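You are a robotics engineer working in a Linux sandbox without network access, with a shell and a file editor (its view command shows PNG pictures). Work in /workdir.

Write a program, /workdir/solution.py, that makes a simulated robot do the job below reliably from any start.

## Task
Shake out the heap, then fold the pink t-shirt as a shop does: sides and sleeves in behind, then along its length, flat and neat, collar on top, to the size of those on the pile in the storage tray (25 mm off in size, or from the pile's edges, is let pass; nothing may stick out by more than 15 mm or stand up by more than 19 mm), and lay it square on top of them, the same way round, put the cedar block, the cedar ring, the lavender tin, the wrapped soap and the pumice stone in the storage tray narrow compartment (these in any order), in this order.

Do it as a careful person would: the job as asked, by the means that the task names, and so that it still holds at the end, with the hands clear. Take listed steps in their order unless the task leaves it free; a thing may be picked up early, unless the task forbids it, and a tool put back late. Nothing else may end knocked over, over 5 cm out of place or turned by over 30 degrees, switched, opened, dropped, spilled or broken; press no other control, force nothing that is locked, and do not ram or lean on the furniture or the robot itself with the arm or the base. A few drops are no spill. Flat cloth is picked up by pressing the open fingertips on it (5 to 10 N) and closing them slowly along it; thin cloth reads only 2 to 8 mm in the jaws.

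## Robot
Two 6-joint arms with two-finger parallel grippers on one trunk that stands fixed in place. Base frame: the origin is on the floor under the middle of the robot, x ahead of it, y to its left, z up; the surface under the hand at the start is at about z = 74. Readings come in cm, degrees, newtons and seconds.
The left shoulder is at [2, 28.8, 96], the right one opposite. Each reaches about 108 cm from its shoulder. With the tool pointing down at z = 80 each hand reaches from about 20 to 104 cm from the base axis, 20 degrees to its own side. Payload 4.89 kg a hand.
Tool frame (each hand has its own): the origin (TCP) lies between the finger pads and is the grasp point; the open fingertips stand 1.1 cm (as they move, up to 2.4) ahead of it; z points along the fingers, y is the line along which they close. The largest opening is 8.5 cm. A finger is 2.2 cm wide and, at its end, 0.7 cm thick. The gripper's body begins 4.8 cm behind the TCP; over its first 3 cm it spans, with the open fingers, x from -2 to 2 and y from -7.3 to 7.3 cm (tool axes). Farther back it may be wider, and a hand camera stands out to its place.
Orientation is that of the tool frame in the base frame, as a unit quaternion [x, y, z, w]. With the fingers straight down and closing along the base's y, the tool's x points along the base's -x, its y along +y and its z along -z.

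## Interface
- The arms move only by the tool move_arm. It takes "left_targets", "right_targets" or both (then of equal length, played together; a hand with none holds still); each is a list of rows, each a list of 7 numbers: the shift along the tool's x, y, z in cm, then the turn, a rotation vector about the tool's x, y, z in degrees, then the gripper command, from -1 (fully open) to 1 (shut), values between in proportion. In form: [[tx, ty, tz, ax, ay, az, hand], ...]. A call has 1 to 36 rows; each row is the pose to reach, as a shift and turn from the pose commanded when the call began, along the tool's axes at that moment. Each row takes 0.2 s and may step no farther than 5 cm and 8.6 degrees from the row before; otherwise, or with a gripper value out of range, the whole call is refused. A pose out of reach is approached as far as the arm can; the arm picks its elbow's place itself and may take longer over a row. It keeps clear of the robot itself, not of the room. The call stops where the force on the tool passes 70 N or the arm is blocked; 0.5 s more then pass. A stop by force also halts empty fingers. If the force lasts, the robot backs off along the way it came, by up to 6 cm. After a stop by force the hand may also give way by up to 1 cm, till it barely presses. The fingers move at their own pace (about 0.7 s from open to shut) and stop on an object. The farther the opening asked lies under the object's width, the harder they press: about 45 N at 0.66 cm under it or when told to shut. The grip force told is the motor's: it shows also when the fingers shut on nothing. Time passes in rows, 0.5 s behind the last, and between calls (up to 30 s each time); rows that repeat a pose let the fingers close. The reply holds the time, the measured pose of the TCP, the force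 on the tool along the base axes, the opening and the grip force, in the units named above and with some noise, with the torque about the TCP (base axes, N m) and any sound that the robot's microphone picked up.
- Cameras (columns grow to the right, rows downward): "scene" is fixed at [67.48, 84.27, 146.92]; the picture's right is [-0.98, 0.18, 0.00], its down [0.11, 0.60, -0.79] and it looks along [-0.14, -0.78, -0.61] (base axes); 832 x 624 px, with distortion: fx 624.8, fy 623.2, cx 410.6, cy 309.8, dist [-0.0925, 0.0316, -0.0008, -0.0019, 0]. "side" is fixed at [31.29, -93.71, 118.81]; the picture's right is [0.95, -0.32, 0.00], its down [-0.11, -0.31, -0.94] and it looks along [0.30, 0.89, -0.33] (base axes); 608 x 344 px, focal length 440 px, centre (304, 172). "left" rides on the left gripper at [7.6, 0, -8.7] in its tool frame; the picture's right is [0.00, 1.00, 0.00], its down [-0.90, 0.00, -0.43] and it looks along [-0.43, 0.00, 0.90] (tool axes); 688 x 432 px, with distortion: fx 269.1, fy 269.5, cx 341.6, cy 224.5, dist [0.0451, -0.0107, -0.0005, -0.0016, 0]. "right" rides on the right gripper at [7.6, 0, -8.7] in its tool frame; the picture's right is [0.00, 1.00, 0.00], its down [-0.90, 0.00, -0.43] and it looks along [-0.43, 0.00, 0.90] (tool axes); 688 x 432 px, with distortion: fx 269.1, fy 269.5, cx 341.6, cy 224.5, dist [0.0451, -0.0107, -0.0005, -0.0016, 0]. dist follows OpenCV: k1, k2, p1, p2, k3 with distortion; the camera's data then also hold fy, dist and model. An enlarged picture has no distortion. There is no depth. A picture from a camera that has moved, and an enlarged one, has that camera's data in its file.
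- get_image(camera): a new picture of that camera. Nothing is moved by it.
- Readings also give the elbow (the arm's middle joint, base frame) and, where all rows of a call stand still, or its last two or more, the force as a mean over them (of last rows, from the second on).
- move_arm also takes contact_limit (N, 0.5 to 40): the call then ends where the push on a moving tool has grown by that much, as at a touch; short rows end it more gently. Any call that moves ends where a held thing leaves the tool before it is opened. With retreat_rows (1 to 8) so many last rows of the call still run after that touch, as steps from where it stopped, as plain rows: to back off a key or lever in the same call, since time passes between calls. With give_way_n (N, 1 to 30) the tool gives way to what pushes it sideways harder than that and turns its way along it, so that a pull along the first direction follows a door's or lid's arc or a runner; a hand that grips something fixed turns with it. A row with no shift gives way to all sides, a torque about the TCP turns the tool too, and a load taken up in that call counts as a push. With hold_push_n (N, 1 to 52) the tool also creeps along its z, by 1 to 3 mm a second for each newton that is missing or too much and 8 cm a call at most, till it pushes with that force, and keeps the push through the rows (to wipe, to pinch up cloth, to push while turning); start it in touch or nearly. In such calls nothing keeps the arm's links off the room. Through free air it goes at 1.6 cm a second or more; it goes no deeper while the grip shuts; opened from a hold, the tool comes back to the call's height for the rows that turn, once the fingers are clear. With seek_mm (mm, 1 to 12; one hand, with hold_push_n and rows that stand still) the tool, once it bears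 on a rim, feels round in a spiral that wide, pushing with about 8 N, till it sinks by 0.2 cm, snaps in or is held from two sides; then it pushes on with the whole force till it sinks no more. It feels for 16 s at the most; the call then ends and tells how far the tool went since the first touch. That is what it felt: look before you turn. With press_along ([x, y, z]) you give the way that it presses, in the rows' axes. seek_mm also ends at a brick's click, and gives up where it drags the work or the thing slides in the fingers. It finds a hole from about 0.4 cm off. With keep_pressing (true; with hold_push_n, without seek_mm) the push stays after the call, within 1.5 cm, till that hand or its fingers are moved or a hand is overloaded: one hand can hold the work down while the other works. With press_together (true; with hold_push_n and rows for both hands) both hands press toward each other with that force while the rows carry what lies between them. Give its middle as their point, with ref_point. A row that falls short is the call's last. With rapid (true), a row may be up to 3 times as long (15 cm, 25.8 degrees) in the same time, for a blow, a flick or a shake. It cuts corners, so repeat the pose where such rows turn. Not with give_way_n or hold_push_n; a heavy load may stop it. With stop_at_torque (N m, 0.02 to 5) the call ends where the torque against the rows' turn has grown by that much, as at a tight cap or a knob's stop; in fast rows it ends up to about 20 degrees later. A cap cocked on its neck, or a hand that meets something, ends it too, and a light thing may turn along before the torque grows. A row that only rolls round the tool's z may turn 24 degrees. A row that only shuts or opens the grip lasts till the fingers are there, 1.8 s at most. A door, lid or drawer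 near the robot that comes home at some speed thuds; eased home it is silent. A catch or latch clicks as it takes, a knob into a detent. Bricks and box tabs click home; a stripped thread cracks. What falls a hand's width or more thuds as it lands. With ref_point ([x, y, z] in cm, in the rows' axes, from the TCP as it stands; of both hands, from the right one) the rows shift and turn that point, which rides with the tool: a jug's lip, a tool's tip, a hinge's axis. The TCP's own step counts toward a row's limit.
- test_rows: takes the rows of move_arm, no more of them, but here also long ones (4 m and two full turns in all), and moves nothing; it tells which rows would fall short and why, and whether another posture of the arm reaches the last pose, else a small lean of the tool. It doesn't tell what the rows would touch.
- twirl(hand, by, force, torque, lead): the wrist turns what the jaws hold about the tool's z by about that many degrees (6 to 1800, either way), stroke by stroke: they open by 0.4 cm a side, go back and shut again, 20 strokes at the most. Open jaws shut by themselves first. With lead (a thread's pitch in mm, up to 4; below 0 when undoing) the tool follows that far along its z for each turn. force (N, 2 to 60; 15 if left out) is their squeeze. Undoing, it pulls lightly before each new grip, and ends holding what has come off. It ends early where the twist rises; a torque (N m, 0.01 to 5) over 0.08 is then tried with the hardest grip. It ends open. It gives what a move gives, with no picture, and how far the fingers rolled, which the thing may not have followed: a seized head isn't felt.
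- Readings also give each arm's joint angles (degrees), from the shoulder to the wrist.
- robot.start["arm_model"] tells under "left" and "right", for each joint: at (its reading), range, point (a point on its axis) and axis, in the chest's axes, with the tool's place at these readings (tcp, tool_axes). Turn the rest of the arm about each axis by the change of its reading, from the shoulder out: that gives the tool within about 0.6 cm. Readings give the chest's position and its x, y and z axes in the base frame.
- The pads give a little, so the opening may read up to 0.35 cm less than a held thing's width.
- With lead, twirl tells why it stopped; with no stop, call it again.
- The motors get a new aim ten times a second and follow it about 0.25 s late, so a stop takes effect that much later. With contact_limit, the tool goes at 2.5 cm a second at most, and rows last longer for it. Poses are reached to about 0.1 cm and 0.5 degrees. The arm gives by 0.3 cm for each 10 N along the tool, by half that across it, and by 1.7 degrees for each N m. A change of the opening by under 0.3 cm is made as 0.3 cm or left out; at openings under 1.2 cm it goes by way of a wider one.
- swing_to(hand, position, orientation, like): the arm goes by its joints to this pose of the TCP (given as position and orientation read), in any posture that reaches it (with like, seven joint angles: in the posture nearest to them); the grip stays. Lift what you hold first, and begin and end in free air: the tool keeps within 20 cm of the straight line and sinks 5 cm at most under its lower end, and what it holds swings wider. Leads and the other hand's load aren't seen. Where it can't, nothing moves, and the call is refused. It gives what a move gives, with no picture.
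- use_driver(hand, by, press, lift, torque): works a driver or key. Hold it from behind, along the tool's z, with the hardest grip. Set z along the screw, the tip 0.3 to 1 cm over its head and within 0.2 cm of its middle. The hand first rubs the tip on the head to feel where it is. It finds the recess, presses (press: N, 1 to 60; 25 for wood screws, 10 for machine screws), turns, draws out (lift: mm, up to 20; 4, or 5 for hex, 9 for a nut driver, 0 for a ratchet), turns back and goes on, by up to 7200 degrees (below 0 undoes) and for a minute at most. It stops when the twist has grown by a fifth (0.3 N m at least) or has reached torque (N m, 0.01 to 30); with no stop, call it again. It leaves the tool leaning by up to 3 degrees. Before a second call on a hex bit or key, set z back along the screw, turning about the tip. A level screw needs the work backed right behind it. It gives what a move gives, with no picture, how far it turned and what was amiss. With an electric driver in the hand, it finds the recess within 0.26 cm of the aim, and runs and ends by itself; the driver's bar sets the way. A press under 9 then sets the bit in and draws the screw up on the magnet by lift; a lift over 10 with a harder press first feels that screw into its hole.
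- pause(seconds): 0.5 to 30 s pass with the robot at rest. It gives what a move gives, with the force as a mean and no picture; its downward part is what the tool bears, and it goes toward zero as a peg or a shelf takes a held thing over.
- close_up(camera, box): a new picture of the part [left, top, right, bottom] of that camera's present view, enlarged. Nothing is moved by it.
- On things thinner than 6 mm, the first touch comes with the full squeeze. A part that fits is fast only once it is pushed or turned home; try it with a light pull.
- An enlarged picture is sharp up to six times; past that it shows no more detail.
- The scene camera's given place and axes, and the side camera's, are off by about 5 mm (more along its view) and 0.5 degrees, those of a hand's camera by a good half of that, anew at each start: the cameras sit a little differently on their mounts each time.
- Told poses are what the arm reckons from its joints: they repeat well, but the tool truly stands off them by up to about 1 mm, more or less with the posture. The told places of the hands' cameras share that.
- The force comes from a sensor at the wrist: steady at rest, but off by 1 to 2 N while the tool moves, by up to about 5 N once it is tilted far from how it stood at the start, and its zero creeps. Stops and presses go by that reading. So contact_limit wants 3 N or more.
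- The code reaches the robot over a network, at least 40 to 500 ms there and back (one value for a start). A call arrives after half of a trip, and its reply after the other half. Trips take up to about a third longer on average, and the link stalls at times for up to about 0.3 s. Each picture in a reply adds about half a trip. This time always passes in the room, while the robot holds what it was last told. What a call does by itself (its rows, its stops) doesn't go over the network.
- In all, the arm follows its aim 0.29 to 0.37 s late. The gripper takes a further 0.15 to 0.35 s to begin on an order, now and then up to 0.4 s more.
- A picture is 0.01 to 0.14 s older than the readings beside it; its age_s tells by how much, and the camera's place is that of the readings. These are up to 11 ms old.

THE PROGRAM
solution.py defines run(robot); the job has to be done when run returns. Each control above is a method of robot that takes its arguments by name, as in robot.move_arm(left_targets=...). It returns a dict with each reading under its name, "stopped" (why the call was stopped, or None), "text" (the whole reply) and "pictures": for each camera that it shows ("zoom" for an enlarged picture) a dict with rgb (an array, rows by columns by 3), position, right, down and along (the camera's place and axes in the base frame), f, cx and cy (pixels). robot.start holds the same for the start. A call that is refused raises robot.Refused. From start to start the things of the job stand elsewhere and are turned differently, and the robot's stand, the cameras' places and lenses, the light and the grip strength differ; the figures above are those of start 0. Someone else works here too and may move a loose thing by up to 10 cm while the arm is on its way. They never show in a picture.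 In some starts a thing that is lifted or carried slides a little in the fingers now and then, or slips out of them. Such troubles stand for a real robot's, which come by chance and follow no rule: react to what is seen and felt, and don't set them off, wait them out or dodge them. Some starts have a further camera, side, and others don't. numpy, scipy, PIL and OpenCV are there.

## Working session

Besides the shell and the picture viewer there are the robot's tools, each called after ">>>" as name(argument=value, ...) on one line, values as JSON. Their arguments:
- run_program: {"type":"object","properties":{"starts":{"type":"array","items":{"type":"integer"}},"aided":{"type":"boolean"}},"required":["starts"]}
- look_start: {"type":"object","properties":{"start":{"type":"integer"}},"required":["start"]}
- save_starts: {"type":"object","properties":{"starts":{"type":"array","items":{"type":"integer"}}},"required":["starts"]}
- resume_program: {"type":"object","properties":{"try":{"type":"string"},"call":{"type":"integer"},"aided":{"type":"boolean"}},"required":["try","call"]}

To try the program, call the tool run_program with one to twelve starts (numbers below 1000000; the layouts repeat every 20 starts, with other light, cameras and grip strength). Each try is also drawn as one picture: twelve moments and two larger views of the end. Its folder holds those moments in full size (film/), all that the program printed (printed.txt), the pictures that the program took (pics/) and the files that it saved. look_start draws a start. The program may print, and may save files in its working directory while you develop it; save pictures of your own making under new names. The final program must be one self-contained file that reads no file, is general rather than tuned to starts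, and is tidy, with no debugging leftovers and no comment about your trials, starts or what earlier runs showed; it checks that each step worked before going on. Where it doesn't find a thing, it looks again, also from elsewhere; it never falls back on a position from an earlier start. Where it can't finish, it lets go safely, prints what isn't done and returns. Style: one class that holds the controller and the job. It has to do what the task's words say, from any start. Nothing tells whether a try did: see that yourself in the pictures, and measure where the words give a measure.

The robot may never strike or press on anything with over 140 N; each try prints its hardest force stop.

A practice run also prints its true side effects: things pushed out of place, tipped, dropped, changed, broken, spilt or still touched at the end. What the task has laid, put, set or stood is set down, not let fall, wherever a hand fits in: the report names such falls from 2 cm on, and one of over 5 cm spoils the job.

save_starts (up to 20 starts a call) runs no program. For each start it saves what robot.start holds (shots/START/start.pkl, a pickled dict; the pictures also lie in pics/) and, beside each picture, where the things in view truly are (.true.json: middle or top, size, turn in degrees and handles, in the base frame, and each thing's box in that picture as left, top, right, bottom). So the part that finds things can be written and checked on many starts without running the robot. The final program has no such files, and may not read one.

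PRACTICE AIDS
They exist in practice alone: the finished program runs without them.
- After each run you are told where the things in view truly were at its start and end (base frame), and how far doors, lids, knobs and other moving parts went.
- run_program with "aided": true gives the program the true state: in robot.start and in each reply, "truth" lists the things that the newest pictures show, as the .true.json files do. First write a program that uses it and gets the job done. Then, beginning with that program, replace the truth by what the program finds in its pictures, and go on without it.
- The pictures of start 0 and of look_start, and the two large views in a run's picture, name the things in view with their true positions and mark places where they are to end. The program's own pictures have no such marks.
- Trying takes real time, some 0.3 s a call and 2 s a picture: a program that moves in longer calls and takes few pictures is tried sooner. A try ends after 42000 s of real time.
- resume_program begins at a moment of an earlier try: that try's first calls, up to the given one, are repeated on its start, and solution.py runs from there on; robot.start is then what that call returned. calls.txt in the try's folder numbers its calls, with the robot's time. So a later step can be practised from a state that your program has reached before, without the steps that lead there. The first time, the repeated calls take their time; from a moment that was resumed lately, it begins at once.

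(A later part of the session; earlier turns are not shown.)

```bash
cd /workdir; ls; ls dev; wc -l dev/main.py; sed -n 1,330p dev/main.py
```

```text
__pycache__
dev
pics
runs
shots
solution.py
start0
base.py
cases.py
col.py
dry.py
dry2.py
dry3.py
dry4.py
e10.py
e11.py
e12.py
ed.py
ev.sh
gaps.py
k2.py
k3.py
k4.py
k5.py
kin.py
lg.sh
main.py
main_v1.py
main_v10.py
main_v2.py
main_v3.py
main_v4.py
main_v5.py
main_v6.py
main_v7.py
main_v8.py
main_v9.py
mock.py
o.png
o1.png
o2.png
o3.png
off.py
p1.py
p2.py
p3.py
p4.py
pw.py
r7.py
rel.py
rel2.py
scenes0.png
scenes1.png
scenes2.png
scenes3.png
show.py
surv.py
t1.py
t10.py
t11.py
t12.py
t13.py
t14.py
t15.py
t16.py
t17.py
t18.py
t19.py
t2.py
t20.py
t21.py
t22.py
t23.py
t24.py
t25.py
t26.py
t27.py
t28.py
t29.py
t3.py
t4.py
t5.py
t6.py
t7.py
t8.py
t9.py
th.py
th2.py
tl.py
truth.py
v0.png
v1.png
v2.png
views.py
vis.py
wrap.py
x1.py
x10.py
x2.py
x3.py
x4.py
x5.py
x6.py
x7.py
x8.py
x9.py
z1.py
z2.py
z3.py
z4.py
zz.py
1445 dev/main.py
"""Shake out a t-shirt, fold it, lay it on the pile, and put five small things in the tray.

Lengths are in cm and angles in degrees, in the base frame. A place on the table is x, y, yaw. A hand's
pose is x, y, z of its shut fingertips, its yaw, and how far its fingers lean toward x and toward y.
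A step that does not work raises RuntimeError.
"""
import cv2
import numpy as np
from scipy.ndimage import binary_fill_holes, map_coordinates
from scipy.optimize import minimize
from scipy.spatial.transform import Rotation

SIDE = {"left": 1, "right": -1}
OTHER = {"left": "right", "right": "left"}
INWARD = {"left": -90.0, "right": 90.0}  # the yaw at which a hand's camera looks toward the other hand
OPEN, SHUT = 8.5, 0.0
FINGERTIP = 2.5  # from the TCP to the shut fingertips
CAMERA = np.array([7.6, 0.0, -8.7 - FINGERTIP])  # from the fingertips to the hand's camera, in tool axes
SWIFT, STEADY, GENTLE = 8.0, 4.4, 1.5  # cm a row
PATIENCE = 620.0  # seconds after which the shirt is shaken out no more
FRESH_START = 160.0  # the seconds that it takes to get the shirt off the pile and flat on the table again

TABLE = 74.0
TUB_SIZE, TUB_RIM = (23.2, 29.0), TABLE + 9.0
TRAY_SIZE, TRAY_RIM, TRAY_FLOOR = (41.0, 43.0), TABLE + 3.0, TABLE + 0.5
COMPARTMENT_SIZE, COMPARTMENT_OFFSET = (39.8, 7.8), 17.0
PILE_TOP = TABLE + 4.4
BOARD_TOP = TABLE + 0.8
THINGS = {  # look, length, width, height
    "cedar block": ("cedar", 6.0, 3.0, 2.2),
    "wrapped soap": ("cream", 6.2, 4.0, 2.2),
    "pumice stone": ("speckled", 6.0, 3.8, 2.8),
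    "cedar ring": ("cedar", 4.3, 4.3, 1.8),
    "lavender tin": ("purple", 4.8, 4.8, 2.4),
}
RING_WALL = 1.4
LIKE, PLAIN = 0.55, 0.7  # the least scores at which a thing counts as seen, and as plainly seen
FINGER_ROOM = 1.9  # left between things in the compartment

# The flat shirt: from the middle of its hem toward the collar, and outward from its centre line.
HEM_CORNER, SHOULDER, NAPE = (0.4, 23.5), (62.7, 21.0), (66.4, 0.0)
COLLAR = [NAPE, (66.7, 4.0), (68.0, 7.5), (66.4, 9.3)]
SLEEVE = [SHOULDER, (58.6, 28.4), (51.6, 36.0), (39.6, 28.8)]
SIDE_AND_HEM = [(32.0, 23.7), HEM_CORNER, (0.0, 0.0), (0.0, -10.0)]
FRONT = 0.03  # the least plainness of a neckband that shows the shirt to lie face up
SHOULDER_DROP = 2.3  # from the collar's tips down to where the shoulders are held
SHOULDER_GRIP = 10.2  # how far in from the shoulders the folded shirt is gripped, together with its hem
LOOP = 1.1  # the length of cloth that a fold takes up by being round
TWO_LAYERS = 0.28  # the least opening of jaws that hold a pinch of both front and back


class ShirtJob:
    """The controller of the two arms, and the job that they do."""

    def __init__(self, robot):
        self.robot = robot
        self.readings = robot.start
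        self.opening = {hand: OPEN for hand in SIDE}
        self.holding = set()
        self.near = self.far = self.left_edge = None
        self.tray = self.pile = self.pile_size = None
        self.tub = self.tub_home = None
        self.shirt_laid = self.shirt_neat = False
        self.left_out = list(THINGS)

    # ---------------------------------------------------------------- geometry

    @staticmethod
    def heading(angle):
        return np.array([np.cos(np.radians(angle)), np.sin(np.radians(angle))])

    @staticmethod
    def bearing(vector):
        return float(np.degrees(np.arctan2(vector[1], vector[0])))

    @staticmethod
    def wrap(angle, period, around=0.0):
        return (angle - around + period / 2) % period - period / 2 + around

    def to_world(self, place, points):
        c, s = self.heading(place[2])
        return np.asarray(points, float) @ [[c, s], [-s, c]] + place[:2]

    def to_local(self, place, points):
        c, s = self.heading(place[2])
        return (np.asarray(points, float)[..., :2] - place[:2]) @ [[c, -s], [s, c]]

    @staticmethod
    def grid(xs, ys, cell=0.25):
        return np.stack(np.meshgrid(np.arange(*xs, cell), np.arange(*ys, cell), indexing="ij"), -1)

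    def within(self, place, size, points, margin=0.0):
        return (np.abs(self.to_local(place, points)) < np.divide(size, 2) + margin).all(-1)

    @property
    def tray_edge(self):
        corners = [(TRAY_SIZE[0] / 2 * end, TRAY_SIZE[1] / 2) for end in (1, -1)]
        return self.to_world(self.tray, corners)[:, 1].max()

    @property
    def size(self):
        """The length and width to fold to, for the shirt to come out like the pile once it is laid there."""
        return self.pile_size + (1.3, -0.5)

    @property
    def middle(self):
        """The y of the middle of the free table between the tray and the left edge."""
        return (self.tray_edge + self.left_edge) / 2

    # ---------------------------------------------------------------- moving

    @staticmethod
    def axes(pose):
        """The tool's axes in a pose, as the columns of a matrix."""
        lean = Rotation.from_rotvec([pose[5], -pose[4], 0.0], degrees=True)
        return (lean * Rotation.from_euler("yz", [180.0, pose[3]], degrees=True)).as_matrix()

    def shortfall(self, hand, pose):
        """How far a pose lies beyond (above 0) or inside (below 0) the arm's easy reach, and the arm's heading."""
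        fingers = self.axes(pose)[:, 2]
        wrist = pose[:3] - fingers * (24.2 + FINGERTIP) - [6.0, 42.0 * SIDE[hand], 96.0]
        radius = max(np.hypot(*wrist[:2]), 13.5)
        angle = np.arctan2(wrist[1], wrist[0]) + SIDE[hand] * np.arcsin(13.4 / radius)
        ahead = np.array([np.cos(angle), np.sin(angle), 0.0])
        link = np.cross(fingers, [-ahead[1], ahead[0], 0.0])
        joint = wrist - 10.0 * link / max(np.linalg.norm(link), 1e-6)
        out = joint @ ahead
        return max(np.hypot(out, joint[2]) - 79.5, 0.0) + min(out - 16.0, 0.0), ahead[:2]

    def pose(self, hand, xy, z, yaw=None, lean=(0.0, 0.0), level=False):
        """Fingers down, or leaning by as much of lean as the arm allows, or leaning as it needs to get there.

        With level, that last lean keeps both fingertips at the same height."""
        for part in np.linspace(1, 0, 16):
            pose = np.array([xy[0], xy[1], z, INWARD[hand] if yaw is None else yaw, *(part * np.array(lean))])
            if self.shortfall(hand, pose)[0] >= 0:
                break
        while True:
            short, way = self.shortfall(hand, pose)
            if short == 0 or np.linalg.norm(pose[4:]) > (35 if level else 88):
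                return pose
            if level:
                way = self.heading(pose[3]) * np.copysign(1.0, way @ self.heading(pose[3]))
            further = np.array([*pose[:4], *(pose[4:] + 1.5 * np.sign(short) * way)])
            if abs(self.shortfall(hand, further)[0]) >= abs(short):
                return pose
            pose = further

    def now(self, hand):
        _, jaws, fingers = Rotation.from_quat(self.readings[hand + "_orientation"]).as_matrix().T
        lean = self.heading(self.bearing(fingers)) * np.degrees(np.arccos(np.clip(-fingers[2], -1, 1)))
        jaws = Rotation.from_rotvec([-lean[1], lean[0], 0.0], degrees=True).apply(jaws)
        yaw = self.wrap(self.bearing(jaws) - 90, 360, -20 * SIDE[hand])
        return np.array([*(self.readings[hand + "_position"] + FINGERTIP * fingers), yaw, *lean])

    @staticmethod
    def shifted(pose, shift):
        return pose + [*shift, 0.0, 0.0, 0.0]

    @staticmethod
    def drawn_in(opening):
        """How much less far the fingertips reach when they are held apart."""
        return 5.7 - np.sqrt(5.7 ** 2 - (opening / 2 - 0.54) ** 2)

    def raised(self, hand, by):
        now = self.now(hand)
        return self.pose(hand, now[:2], now[2] + by, now[3], now[4:])

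    def width(self, hand):
        return self.readings[hand + "_gripper_width"]

    def move(self, *legs, may_stop=False, **options):
        """Go through legs. Each gives poses by hand, and may give openings ("open"), "pace" and least "rows"."""
        hands = [h for h in SIDE if any(h in leg or h in leg.get("open", ()) for leg in legs)]
        tracks = {hand: [np.append(self.now(hand), self.opening[hand])] for hand in hands}
        for leg in legs:
            pace, count, goals = leg.get("pace", STEADY), leg.get("rows", 1), {}
            for hand, track in tracks.items():
                goals[hand] = np.append(leg.get(hand, track[-1][:6]), leg.get("open", {}).get(hand, track[-1][6]))
                change = goals[hand] - track[-1]
                turn = np.linalg.norm(change[3:6]) / np.clip(1.9 * pace, 6, 20)
                count = max(count, np.linalg.norm(change[:3]) / pace, turn)
            for hand, track in tracks.items():
                track.extend(np.linspace(track[-1], goals[hand], int(np.ceil(count)) + 1)[1:])
        return self.follow({hand: np.array(track[1:]) for hand, track in tracks.items()}, may_stop, options)

    def follow(self, tracks, may_stop, options):
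        """Send rows of poses and openings, a call at a time; tells whether the arms were stopped."""
        restarts = 0
        while total := len(next(iter(tracks.values()))):
            count = int(np.ceil(total / np.ceil(total / 36)))
            rows = {hand: track[:count] for hand, track in tracks.items()}
            stopped = self.send(rows, options)
            if any(self.width(hand) < 0.1 for hand in self.holding):
                raise RuntimeError("what the hand held has slipped out of its fingers")
            away = np.max([np.linalg.norm(rows[hand][:, :3] - self.now(hand)[:3], axis=1) for hand in rows], 0)
            if stopped:
                count = np.argmin(away + sum(np.abs(rows[hand][:, 6] - self.width(hand)) for hand in rows))
                self.opening.update({hand: rows[hand][count, 6] for hand in rows})
            if stopped and ("left the tool" in stopped or "broke the call off" in stopped) and restarts < 3:
                restarts += 1  # loose cloth has brushed the fingers, or the link has failed: go on from here
            elif stopped or (away[-1] > 4 and "hold_push_n" not in options):
                if may_stop:
                    return True
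                raise RuntimeError(f"the arm was stopped ({stopped or 'out of reach'})")
            tracks = {hand: track[count:] for hand, track in tracks.items()}
        return False

    def send(self, tracks, options):
        targets, rapid = {}, False
        for hand, track in tracks.items():
            poses = np.vstack([self.now(hand), track[:, :6]])
            axes = np.array([self.axes(pose) for pose in poses])
            tcps = poses[:, :3] - FINGERTIP * axes[:, :, 2]
            shifts, turns = (tcps - tcps[0]) @ axes[0], Rotation.from_matrix(axes[0].T @ axes)
            rapid |= np.linalg.norm(np.diff(shifts, axis=0), axis=1).max() > 4.95
            rapid |= np.degrees((turns[:-1].inv() * turns[1:]).magnitude()).max() > 8.5
            grips = np.clip(1 - 2 * track[:, 6] / OPEN, -1, 1)
            rows = np.column_stack([shifts[1:], turns[1:].as_rotvec(degrees=True), grips])
            targets[hand + "_targets"] = rows.tolist()
            self.opening[hand] = track[-1, 6]
        if rapid:
            options = dict(options, rapid=True)
        try:
            self.readings = self.robot.move_arm(**targets, **options)
        except self.robot.Refused as refusal:
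            self.readings = self.robot.pause(seconds=0.5)
            return str(refusal)
        return self.readings["stopped"]

    def travel(self, **poses):
        """Take empty hands through free air, opening them on the way."""
        self.move({**poses, "pace": SWIFT, "open": {hand: OPEN for hand in poses}}, {})

    def rest(self, hand):
        """A pose on the hand's own side, clear of the work."""
        return self.pose(hand, (48.0, self.middle + 45.0 * SIDE[hand]), TABLE + 42)

    # ---------------------------------------------------------------- seeing

    def camera_over(self, hand, xy, height, yaw=None, back=0.0):
        """The pose that puts the hand's camera over xy, or as near as it gets, the fingers leaning back."""
        yaw = INWARD[hand] if yaw is None else yaw
        view = np.array([xy[0], xy[1], TABLE + height, yaw, *(-back * self.heading(yaw))])
        for _ in range(30):
            pose = self.shifted(view, -self.axes(view) @ CAMERA)
            short, way = self.shortfall(hand, pose)
            if short == 0:
                break
            view += np.sign(short) * np.array([*(-0.5 * way), 0.0, 0.0, *way])
        return pose

    @staticmethod
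    def develop(picture):
        """Add each pixel's redness, blueness and brightness, with the colour cast taken out by the table's wood."""
        picture = {key: np.asarray(value) for key, value in picture.items() if value is not None}
        red, green, blue = cv2.split(np.log(cv2.GaussianBlur(picture["rgb"].astype("f4"), (0, 0), 0.8) + 3))
        redness, blueness = red - green, blue - green
        wood = (blueness < -0.17) & (redness - blueness > 0.34) & (redness > 0.06) & (redness < 0.5)
        if wood.mean() > 0.03:
            redness -= np.median(redness[wood]) - 0.24
            blueness -= 0.55 * (np.median(blueness[wood]) + 0.35)
        return dict(picture, tones=cv2.merge([redness, blueness, green]))

    def photo(self, hand):
        return dict(self.develop(self.robot.get_image(camera=hand)["pictures"][hand]), shut=hand in self.holding)

    @staticmethod
    def project(picture, points, z):
        """Pixels of points at height z, and which of them are in view and not behind the fingers."""
        rays = np.concatenate([points, np.broadcast_to(z, points.shape[:-1])[..., None]], -1) - picture["position"]
        depth = np.maximum(rays @ picture["along"], 1e-3)
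        x, y = np.clip(rays @ picture["right"] / depth, -2, 2), np.clip(rays @ picture["down"] / depth, -2, 2)
        clear = (y < 0.11) | (y < 0.1 + 0.4 * np.abs(x) if picture.get("shut") else (np.abs(x) < 0.31) & (y < 0.57))
        if "dist" in picture:
            k1, k2, p1, p2, k3 = picture["dist"]
            r = x * x + y * y
            scale = 1 + r * (k1 + r * (k2 + r * k3))
            x, y = (x * scale + 2 * p1 * x * y + p2 * (r + 2 * x * x),
                    y * scale + 2 * p2 * x * y + p1 * (r + 2 * y * y))
        u, v = picture["cx"] + picture["f"] * x, picture["cy"] + picture.get("fy", picture["f"]) * y
        rows, columns = picture["rgb"].shape[:2]
        return u.astype("f4"), v.astype("f4"), clear & (u >= 0) & (v >= 0) & (u <= columns - 1) & (v <= rows - 1)

    def tones(self, pictures, points, z):
        """The colours at a grid of points, each from the nearest camera that sees it; NaN where none does."""
        tones = np.full(points.shape[:2] + (3,), np.nan, "f4")
        nearest = np.full(points.shape[:2], np.inf)
        for picture in pictures:
            u, v, seen = self.project(picture, points, z)
            distance = np.linalg.norm(points - picture["position"][:2], axis=-1)
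            better = seen & (distance < nearest)
            tones[better] = cv2.remap(picture["tones"], u, v, cv2.INTER_LINEAR)[better]
            nearest[better] = distance[better]
        return tones

    @staticmethod
    def coloured(tones, colour):
        red, blue, light = np.moveaxis(tones, -1, 0)
        return {
            "wood": (blue < -0.17) & (red > 0.1) & (red < 0.45) & (light > 3.6),
            "pale": (np.abs(red - 0.03) < 0.14) & (blue > -0.17) & (blue < 0.1) & (light > 4.2),
            "pink": (red > 0.16) & (blue > -0.05) & (blue < 0.9 * red) & (red - 2 * blue < 0.7) & (light > 3.2),
            "pinkish": (blue > -0.11) & (blue < 0.3) & (light > 3.2) & ((red > 0.1) | (light > 5.42)),
            "slate": (np.abs(red) < 0.15) & (blue > 0.03) & (light < 4.8),
        }[colour]

    @staticmethod
    def likeness(tones, look, on_white):
        """How much each point looks like one of the small things, from 0 to 1; on white, colours look paler."""
        def ramp(value, none, full):
            return np.nan_to_num(np.clip((value - none) / (full - none), 0, 1))

        red, blue, light = np.moveaxis(tones, -1, 0)
        if look == "cedar":
            return ramp(red + 0.13 * on_white, 0.31, 0.42) * ramp(blue, -0.04, -0.12)
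        if look == "purple":
            lettered = ramp(blue + 0.15 * on_white, 0.28, 0.42) * ramp(red, 0.05, 0.15)
            return cv2.morphologyEx(lettered, cv2.MORPH_CLOSE, cv2.getStructuringElement(cv2.MORPH_ELLIPSE, (13, 13)))
        if look == "cream":
            brightest = np.percentile(np.nan_to_num(light), 99.5)
            yellowish = ramp(blue - 0.1 * ~on_white, -0.04, -0.12)
            return yellowish * ramp(red, 0.2, 0.13) * ramp(light - brightest, -0.55, -0.25)
        grain = np.sqrt(np.maximum(cv2.cornerMinEigenVal(np.nan_to_num(light, nan=4.5), 5), 0))
        return ramp(grain, 0.045, 0.095) * ramp(np.abs(red), 0.22, 0.12)

    @staticmethod
    def patches(mask, smooth=3, close=3):
        """The connected parts of a mask, largest first, without specks or holes."""
        mask = binary_fill_holes(cv2.morphologyEx(mask.astype("u1"), cv2.MORPH_CLOSE, np.ones((close, close), "u1")))
```

```bash
cd /workdir; sed -n 330,700p dev/main.py
```

```text
        mask = binary_fill_holes(cv2.morphologyEx(mask.astype("u1"), cv2.MORPH_CLOSE, np.ones((close, close), "u1")))
        round_brush = cv2.getStructuringElement(cv2.MORPH_ELLIPSE, (smooth, smooth))
        mask = cv2.morphologyEx(mask.astype("u1"), cv2.MORPH_OPEN, round_brush)
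        _, labels, stats, _ = cv2.connectedComponentsWithStats(mask)
        return [labels == 1 + i for i in np.argsort(-stats[1:, cv2.CC_STAT_AREA])[:12]]

    def box_around(self, points, around=0.0):
        """The place and size of the smallest rectangle round points, its yaw within 45 degrees of around."""
        centre, size, angle = cv2.minAreaRect(points.astype("f4"))
        yaw = self.wrap(angle, 90, around)
        return np.array([*centre, yaw]), np.array(size[::-1] if round((yaw - angle) / 90) % 2 else size)

    def long_edges(self, place, cloth):
        """Stations along a folded shirt, short of its ends, and at each its two edges across it."""
        local = self.to_local(place, cloth)
        stations = np.arange(local[:, 0].min() + 3, local[:, 0].max() - 7, 2.0)
        slices = [local[np.abs(local[:, 0] - station) < 0.5, 1] for station in stations]
        if len(stations) < 8 or min(map(len, slices)) == 0:
            raise RuntimeError("the folded shirt has lost its shape")
        return stations, {-1: np.array([s.min() for s in slices]), 1: np.array([s.max() for s in slices])}

    def measure_fold(self, guess, cloth):
        """The place of the middle of a folded shirt, its yaw as that of guess, and its length and width."""
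        stations, edges = self.long_edges(guess, cloth)
        slope, offset = np.polyfit(stations, (edges[1] + edges[-1]) / 2, 1)
        place = np.array([*self.to_world(guess, (0, offset)), guess[2] + np.degrees(np.arctan(slope))])
        along = self.to_local(place, cloth)[:, 0]
        place[:2] = self.to_world(place, ((along.min() + along.max()) / 2, 0))
        return place, np.array([np.ptp(along), np.median(edges[1] - edges[-1])])

    @staticmethod
    def outline(*lines):
        """Points on and beside lines that have the inside on their left, each with its distance outside."""
        marks = []
        for line in lines:
            for start, end in zip(np.array(line[:-1]), np.array(line[1:])):
                length = np.linalg.norm(end - start)
                outward = np.array([end[1] - start[1], start[0] - end[0]]) / length
                count = max(1, round(length / 2.5))
                for part in (np.arange(count) + 0.5) / count:
                    marks += [(*(start + (end - start) * part + outward * off), off) for off in (-1.0, 0.0, 1.0)]
        return np.array(marks)

    def fit(self, mask, points, outline, guess, shift, turn):
        """The place near guess where an outline lies best on the mask's edge, and each mark's miss there."""
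        origin, cell = points[0, 0], points[1, 0, 0] - points[0, 0, 0]
        outside, inside = (cv2.distanceTransform(m.astype("u1"), cv2.DIST_L2, 5) for m in (~mask, mask))
        distance = np.where(mask, 0.5 - inside, outside - 0.5) * cell

        def misses(place, offsets=0.0, order=1):
            cells = (self.to_world(place, outline[:, :2]) + offsets - origin) / cell
            return map_coordinates(distance, np.moveaxis(cells, -1, 0), order=order, mode="nearest") - outline[:, 2]

        steps = np.linspace(-shift, shift, 2 * int(np.ceil(shift / 1.5)) + 1)
        offsets = np.stack(np.meshgrid(steps, steps), -1).reshape(-1, 1, 2)
        trials = []
        for yaw in guess[2] + np.linspace(-turn, turn, 2 * int(np.ceil(turn / 4)) + 1):
            costs = np.minimum(np.abs(misses(np.array([*guess[:2], yaw]), offsets, 0)), 3.0).mean(1)
            trials.append((costs.min(), *(guess[:2] + offsets[costs.argmin(), 0]), yaw))
        start = np.array(min(trials)[1:])
        simplex = start + np.vstack([np.zeros(3), np.diag([1.0, 1.0, 2.0])])
        best = minimize(lambda place: np.minimum(np.abs(misses(place)), 1.5).mean(), start, method="Nelder-Mead",
                        options={"initial_simplex": simplex, "xatol": 0.03, "fatol": 1e-3}).x
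        return best, misses(best)

    @staticmethod
    def corners(size):
        return np.array([(-1, -1), (1, -1), (1, 1), (-1, 1), (-1, -1)]) * size / 2

    def relief(self, pictures, points, levels, window):
        """Heights from two pictures: at each point the level where they agree best, and how well they do."""
        def blur(image):
            return cv2.GaussianBlur(image.astype("f4"), (0, 0), window / 2)

        scores = []
        for z in levels:
            views = [self.tones([picture], points, z)[..., 2] for picture in pictures]
            both = np.isfinite(sum(views))
            seen = blur(both) + 1e-6
            first, second = (np.where(both, view - blur(np.where(both, view, 0)) / seen, 0) for view in views)
            scores.append(seen * blur(first * second) / np.sqrt(blur(first ** 2) * blur(second ** 2) + 1e-10))
        return np.asarray(levels)[np.argmax(scores, 0)], np.max(scores, 0)

    # ---------------------------------------------------------------- the table, the tray and the tub

    def survey(self):
        """Find the table's edges, the pile with its tray, and the tub."""
        points, pictures = self.grid((5, 125), (-100, 85), 0.5), []
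        for left, right, x in ((52, -42, 55), (32, -56, 55), (60, -28, 62)):
            self.travel(left=self.pose("left", (x, left), TABLE + 56), right=self.pose("right", (x, right), TABLE + 56))
            pictures += [self.photo(hand) for hand in SIDE]
            if len(pictures) > 2 and self.read_survey(pictures, points):
                break
        else:
            raise RuntimeError("the table and the pile in its tray are not found")
        top = self.find_pile()
        along = self.to_local(self.pile, top)[:, 0]
        if np.sum(along > along.max() - 2) > 2 * np.sum(along < along.min() + 2):
            raise RuntimeError("the pile's collar, its narrow end, faces the robot: the arms cannot lay a shirt so")

    def read_survey(self, pictures, points):
        tops = self.patches(self.coloured(self.tones(pictures, points, TABLE), "wood"), smooth=5, close=1)
        if not tops:
            return False
        top = points[tops[0]]
        self.near, self.far = np.percentile(top[top[:, 1] > 0, 0], [0.3, 99.7])
        self.left_edge = np.percentile(top[:, 1], 99.9)
        over_table = (points[..., 0] > self.near) & (points[..., 0] < self.far) & (points[..., 1] < self.left_edge)
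        for patch in self.patches(self.coloured(self.tones(pictures, points, PILE_TOP), "pink") & over_table):
            place, size = self.box_around(points[patch])
            if 800 < size.prod() < 1500 and patch.sum() * 0.25 > 0.83 * size.prod():
                self.pile = place
                break
        else:
            return False
        beside_tray = over_table & (points[..., 1] > self.pile[1] + 38)
        pale = self.patches(self.coloured(self.tones(pictures, points, TUB_RIM), "pale") & beside_tray, smooth=15)
        if pale and pale[0].sum() * 0.25 > 0.5 * np.prod(TUB_SIZE):
            self.tub = np.array([*points[pale[0]].mean(0), 90.0])
        return True

    def top_shirt(self, picture, points, z):
        """The mask of the uppermost shirt in the tray, without the pink shadows round it."""
        tones = self.tones([picture], points, z)
        inner = self.within(self.pile, (20, 16), points) & self.coloured(tones, "pink")
        if not inner.any():
            return None
        red, _, light = np.median(tones[inner], 0)
        same = (tones[..., 2] > light - 0.45) & self.coloured(tones, "pinkish")
        same &= (tones[..., 0] > 0.65 * red) | ((tones[..., 2] > light) & (tones[..., 0] > 0.35 * red))
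        same = cv2.morphologyEx(same.astype("u1"), cv2.MORPH_OPEN, cv2.getStructuringElement(cv2.MORPH_ELLIPSE, (7, 7)))
        return next((patch for patch in self.patches(same) if patch[inner].mean() > 0.8), None)

    def tray_views(self):
        """Pictures of the tray from above, from one height after another, each with a grid round the tray."""
        for height in (56, 62, 50):
            self.travel(right=self.camera_over("right", self.pile[:2] + [0, 2], height, back=9.5))
            points = self.grid(self.pile[0] + np.array([-36, 36]), self.pile[1] + np.array([-32, 40]), 0.2)
            yield self.photo("right"), points

    def read_tray(self, picture, points):
        tones = self.tones([picture], points, TRAY_RIM)
        guess = np.array([*self.to_world(self.pile, (0, 4.3)), self.pile[2]])
        not_wood = self.coloured(tones, "pale") | self.within(guess, TRAY_SIZE, points, -3.5)
        rim = self.outline(self.corners(TRAY_SIZE))
        tray, misses = self.fit(self.patches(not_wood, smooth=1)[0], points, rim, guess, 4, 4)
        found = np.mean(np.abs(misses) < 0.8) > 0.5 and abs(picture["position"][:2] - self.pile[:2]).max() < 6
        if found:
            self.tray = tray
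        return found

    def find_pile(self):
        """Measure the pile and its tray; gives the points of the pile's top."""
        for picture, points in self.tray_views():
            top = self.top_shirt(picture, points, PILE_TOP - 1)
            if top is not None:
                self.pile, self.pile_size = self.measure_fold(self.pile, points[top])
                if self.read_tray(picture, points):
                    return points[top]
        raise RuntimeError("the pile and its tray are not found")

    def find_tub(self):
        for height in (50, 58, 44):
            self.travel(left=self.camera_over("left", (min(self.tub[0] - 6, 70.0), self.tub[1]), height, 0.0, back=5))
            if self.read_tub(self.photo("left")):
                return
        raise RuntimeError("the clothes tub is not found")

    def read_tub(self, picture):
        """Fit the outline that the tub's rim and foot make together, where it stands out against the table."""
        eye = picture["position"]
        shrink = (eye[2] - TUB_RIM) / (eye[2] - TABLE)

        def on_table(spots, margin):
            x, y = np.moveaxis(eye[:2] + (spots - eye[:2]) / shrink, -1, 0)
            seen = self.project(picture, spots, TUB_RIM)[2]
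            return seen & (x < self.far - margin) & (y < self.left_edge - margin) & (y > self.tray_edge + 2 + margin)

        points = self.grid(self.tub[0] + np.array([-34, 34]), self.tub[1] + np.array([-34, 34]))
        pale = self.coloured(self.tones([picture], points, TUB_RIM), "pale") & on_table(points, -1.0)
        for patch in self.patches(pale, smooth=15, close=11)[:1]:
            fits = []
            for yaw in range(0, 180, 30):
                tub = np.array([*points[patch].mean(0), yaw])
                for shift, turn in ((6, 16), (1.5, 4)):
                    rim = self.to_world(tub, self.corners(TUB_SIZE))
                    both = self.to_local(tub, np.vstack([rim, eye[:2] + (rim - eye[:2]) * shrink]))
                    hull = cv2.convexHull(both.astype("f4"))[:, 0]
                    marks = self.outline([*hull, hull[0]])
                    marks = marks[on_table(self.to_world(tub, marks[:, :2]), 0.5)]
                    if len(marks) == 0:
                        return False
                    tub, misses = self.fit(patch, points, marks, tub, shift, turn)
                fits.append((np.sum(np.abs(misses) < 0.7) - np.sum(np.abs(misses) > 0.7), *tub))
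            self.tub = np.array(max(fits)[1:])
            return max(fits)[0] > 25
        return False

    def move_tub(self, goal):
        """Carry the tub to a place by the middle of a long side of its rim, just clear of the table."""
        rim = (TUB_SIZE[0] / 2 - 0.2, 0.0)
        for _ in range(4):
            self.find_tub()
            if np.linalg.norm(self.tub[:2] - goal[:2]) < 2.0 and abs(self.wrap(self.tub[2] - goal[2], 180)) < 6:
                return
            start = np.array([*self.tub[:2], self.wrap(self.tub[2], 180, 125)])
            end = np.array([*goal[:2], self.wrap(goal[2], 180, 125)])
            inner, outer = sorted((start, end), key=lambda place: place[0])
            round_heap = np.array([max(inner[0], outer[0] - 8), inner[1], outer[2]])

            def at(place, z):
                return self.pose("left", self.to_world(place, rim), z, place[2] - 90, level=True)

            grasp = TUB_RIM - 5.0
            self.move({"left": at(start, TUB_RIM + 6), "open": {"left": 5.0}, "pace": SWIFT},
                      {"left": at(start, TUB_RIM + 1)})
            try:
                self.move({"left": at(start, grasp)}, contact_limit=12)
                self.move({"open": {"left": SHUT}})
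                self.holding.add("left")
                self.move({"left": at(start, grasp + 2.5), "pace": 1.0},
                          *({"left": at(place, grasp + 2.5), "pace": 2.5} for place in (round_heap, end)),
                          {"left": at(end, grasp + 0.1), "pace": 0.6})
                self.tub = end
            except RuntimeError as trouble:
                print("moving the tub:", trouble)
            self.holding.clear()
            self.move({"open": {"left": 5.0}}, {"left": self.raised("left", 14), "pace": 3.0}, may_stop=True)
        raise RuntimeError("the clothes tub could not be moved")

    def clear_tub(self):
        """Stand the tub along the far edge of the table, out of the way of the shirt and its sleeves."""
        if self.tub is not None:
            self.find_tub()
            self.tub_home = self.tub.copy()
            self.move_tub(np.array([self.far - TUB_SIZE[0] / 2 - 0.5, self.middle - 14, 180.0]))

    def return_tub(self):
        """Stand the tub where it stood, unless the shirt lies there."""
        if self.tub_home is None:
            return
        if not self.shirt_laid:
            mask, points, _ = self.view_cloth()
            if self.within(self.tub_home, TUB_SIZE, points[mask], 2.0).any():
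                raise RuntimeError("the shirt lies where the clothes tub stood")
        self.travel(right=self.rest("right"))
        self.move_tub(self.tub_home)
        self.tub_home = None

    # ---------------------------------------------------------------- handling cloth

    def cloth_in(self, pictures, z=TABLE + 0.4):
        """The shirt's mask over the free table, and the grid that it lies on."""
        points = self.grid((self.near - 8, self.far), (self.tray_edge - 14, self.left_edge + 8))
        tones = self.tones(pictures, points, z)
        free = (points[..., 0] > self.near + 0.5) & (points[..., 1] < self.left_edge - 0.5)
        free &= ~self.within(self.tray, TRAY_SIZE, points, 2.0)
        if self.tub is not None:
            free &= ~self.within(self.tub, TUB_SIZE, points, 7.0)
        pink = self.coloured(tones, "pink") & ~self.within(self.pile, self.pile_size, points, 4.0)
        for patch in self.patches(pink | (self.coloured(tones, "pinkish") & free), smooth=5):
            if pink[patch].mean() > 0.3 and patch.sum() > 500:
                return patch, points
        return None, points

    def view_cloth(self):
        """Look down on the free table with both hands; gives the shirt's mask, its grid and the pictures."""
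        for x, height in ((self.near + 30, 54), (self.near + 22, 60), (self.near + 40, 50)):
            self.travel(**{hand: self.camera_over(hand, (x, self.middle + 27 * SIDE[hand]), height) for hand in SIDE})
            pictures = {hand: self.photo(hand) for hand in SIDE}
            mask, points = self.cloth_in(pictures.values())
            if mask is not None:
                return mask, points, pictures
        raise RuntimeError("the shirt is not found on the table")

    def has_room(self, points):
        """Which points lie where a hand can press on the table."""
        room = (points[..., 0] > self.near + 3) & (points[..., 1] < self.left_edge - 2)
        room &= ~self.within(self.tray, TRAY_SIZE, points, 4.0)
        return room if self.tub is None else room & ~self.within(self.tub, TUB_SIZE, points, 6.5)

    def inset(self, mask, points, spot, margin=2.2):
        """The point nearest to spot that lies well on the cloth, with room for a hand."""
        good = self.has_room(points) & (cv2.distanceTransform(mask.astype("u1"), cv2.DIST_L2, 5) * 0.25 > margin)
        if not good.any():
            raise RuntimeError("there is no room to pinch the shirt")
        return points[good][np.linalg.norm(points[good] - spot, axis=1).argmin()]

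    def touch(self, hand, xy, yaw, z=TABLE):
        return self.pose(hand, xy, z, yaw, level=True)

    def pinch(self, poses, opening, thickness=0.1, shut=None):
        """Press the open fingertips on the cloth and shut them along it, until each hand has this much of it.

        With shut, the hands go on to those poses while the fingers close; a wider grip then widens only that way."""
        def above(height, where=poses):
            return {hand: self.pose(hand, where[hand][:2], where[hand][2] + height, where[hand][3], where[hand][4:],
                                    level=True) for hand in hands}

        def gape(width):
            return {"open": dict.fromkeys(hands, width)}

        hands, shut = list(poses), shut or poses
        self.move({**above(11), **gape(opening), "pace": SWIFT}, above(2.5),
                  {**above(0.5 - self.drawn_in(opening)), "pace": 1.0})
        for wider in (max(opening, 7.0), max(opening, 8.0), None):
            self.move({"rows": 3}, {**above(0.6, shut), **gape(1.2 + thickness), "rows": 10}, hold_push_n=9)
            self.move(gape(SHUT))
            self.holding |= {hand for hand in hands if self.width(hand) >= 0.1}
            hands = [hand for hand in hands if self.width(hand) < thickness]
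            if not hands or not wider:
                break
            self.holding -= set(hands)
            again = {hand: poses[hand] + (shut[hand] - poses[hand]) * (wider - opening) / (opening - 1)
                     for hand in hands}
            self.move({**gape(3.0), **above(1.0, shut)}, {**above(3.5, shut), **gape(wider)},
                      {**above(3.0, again), "rows": 4}, {**above(0.5 - self.drawn_in(wider), again), "pace": 1.0})
        if not self.holding.issuperset(hands):
            raise RuntimeError("the fingers did not catch the cloth")

    def pinch_line(self, hem, shoulder):
        """Pinch both layers at a spot on the hem and one on a shoulder, across the line between them."""
        turn = self.bearing(shoulder - hem) - 90
        self.pinch({hand: self.touch(hand, spot, INWARD[hand] + turn)
                    for hand, spot in (("left", shoulder), ("right", hem))}, 6.0, TWO_LAYERS)

    def pinch_edge(self, at, opening, thickness, outside=0.7):
        """Hold the cloth down with one finger of each hand, and sweep its edge up against that with the other.

        at(depth, lean) gives the poses so far inside the edge, leaning inward. Gives how deep the grip is."""
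        tilt, depth = np.degrees(thickness / opening), opening - outside
        self.pinch(at(depth - opening / 2, 0.8 * tilt), opening, max(TWO_LAYERS, 0.62 * thickness),
                   at(depth - 0.5, 2 * tilt))
        return depth

    def release(self, hands, opening=4.0):
        """Open the fingers and draw them back off the cloth."""
        self.holding -= set(hands)
        back = {hand: self.shifted(self.now(hand), -5 * self.axes(self.now(hand))[:, 2]) for hand in hands}
        legs = [{hand: self.pose(hand, pose[:2], max(pose[2], least), pose[3], pose[4:] * (1, lean))
                 for hand, pose in back.items()} for least, lean in ((TABLE, 0.6), (TABLE + 18, 0.0))]
        self.move({"open": dict.fromkeys(hands, opening)}, {**legs[0], "pace": 2.5}, legs[1])

    def let_go(self):
        """After a trouble: set down what is still held, over the free table, and lift the hands."""
        held = [hand for hand in SIDE if self.opening[hand] == SHUT and self.width(hand) >= 0.1]
        self.holding.clear()
        legs = [{"open": {hand: max(self.opening[hand], 4.0) for hand in SIDE if hand not in held}},
                {hand: self.raised(hand, max(0.0, TABLE + 25 - self.now(hand)[2])) for hand in SIDE}]
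        for height in (60, 10) if held else ():
            spots = {hand: (self.near + 28, self.middle + 16 * SIDE[hand] * (len(held) - 1)) for hand in held}
            legs.append({hand: self.pose(hand, spots[hand], TABLE + height) if hand in held else self.rest(hand)
                         for hand in SIDE})
        self.move(*legs, may_stop=True)
        if held:
            self.move({"open": dict.fromkeys(held, OPEN)}, {hand: self.raised(hand, 15) for hand in held},
                      may_stop=True)

    def shake(self, poses):
        """Legs that shake what hangs from these poses."""
        low = {hand: self.shifted(pose, (0, 0, -9)) for hand, pose in poses.items()}
        return [{**pose, "pace": 10.0} for pose in (low, poses, low, poses)] + [{"rows": 2}]

    @staticmethod
    def tip_of(cloth, remoteness):
        """The spot to pinch just inside the most remote tip of the cloth, and the way that this tip points."""
        tip = cloth[remoteness > remoteness.max() - 0.4].mean(0)
        way = tip - cloth[np.linalg.norm(cloth - tip, axis=1) < 7].mean(0)
        way /= max(np.linalg.norm(way), 1e-6)
        return tip - 2.5 * way, way
```

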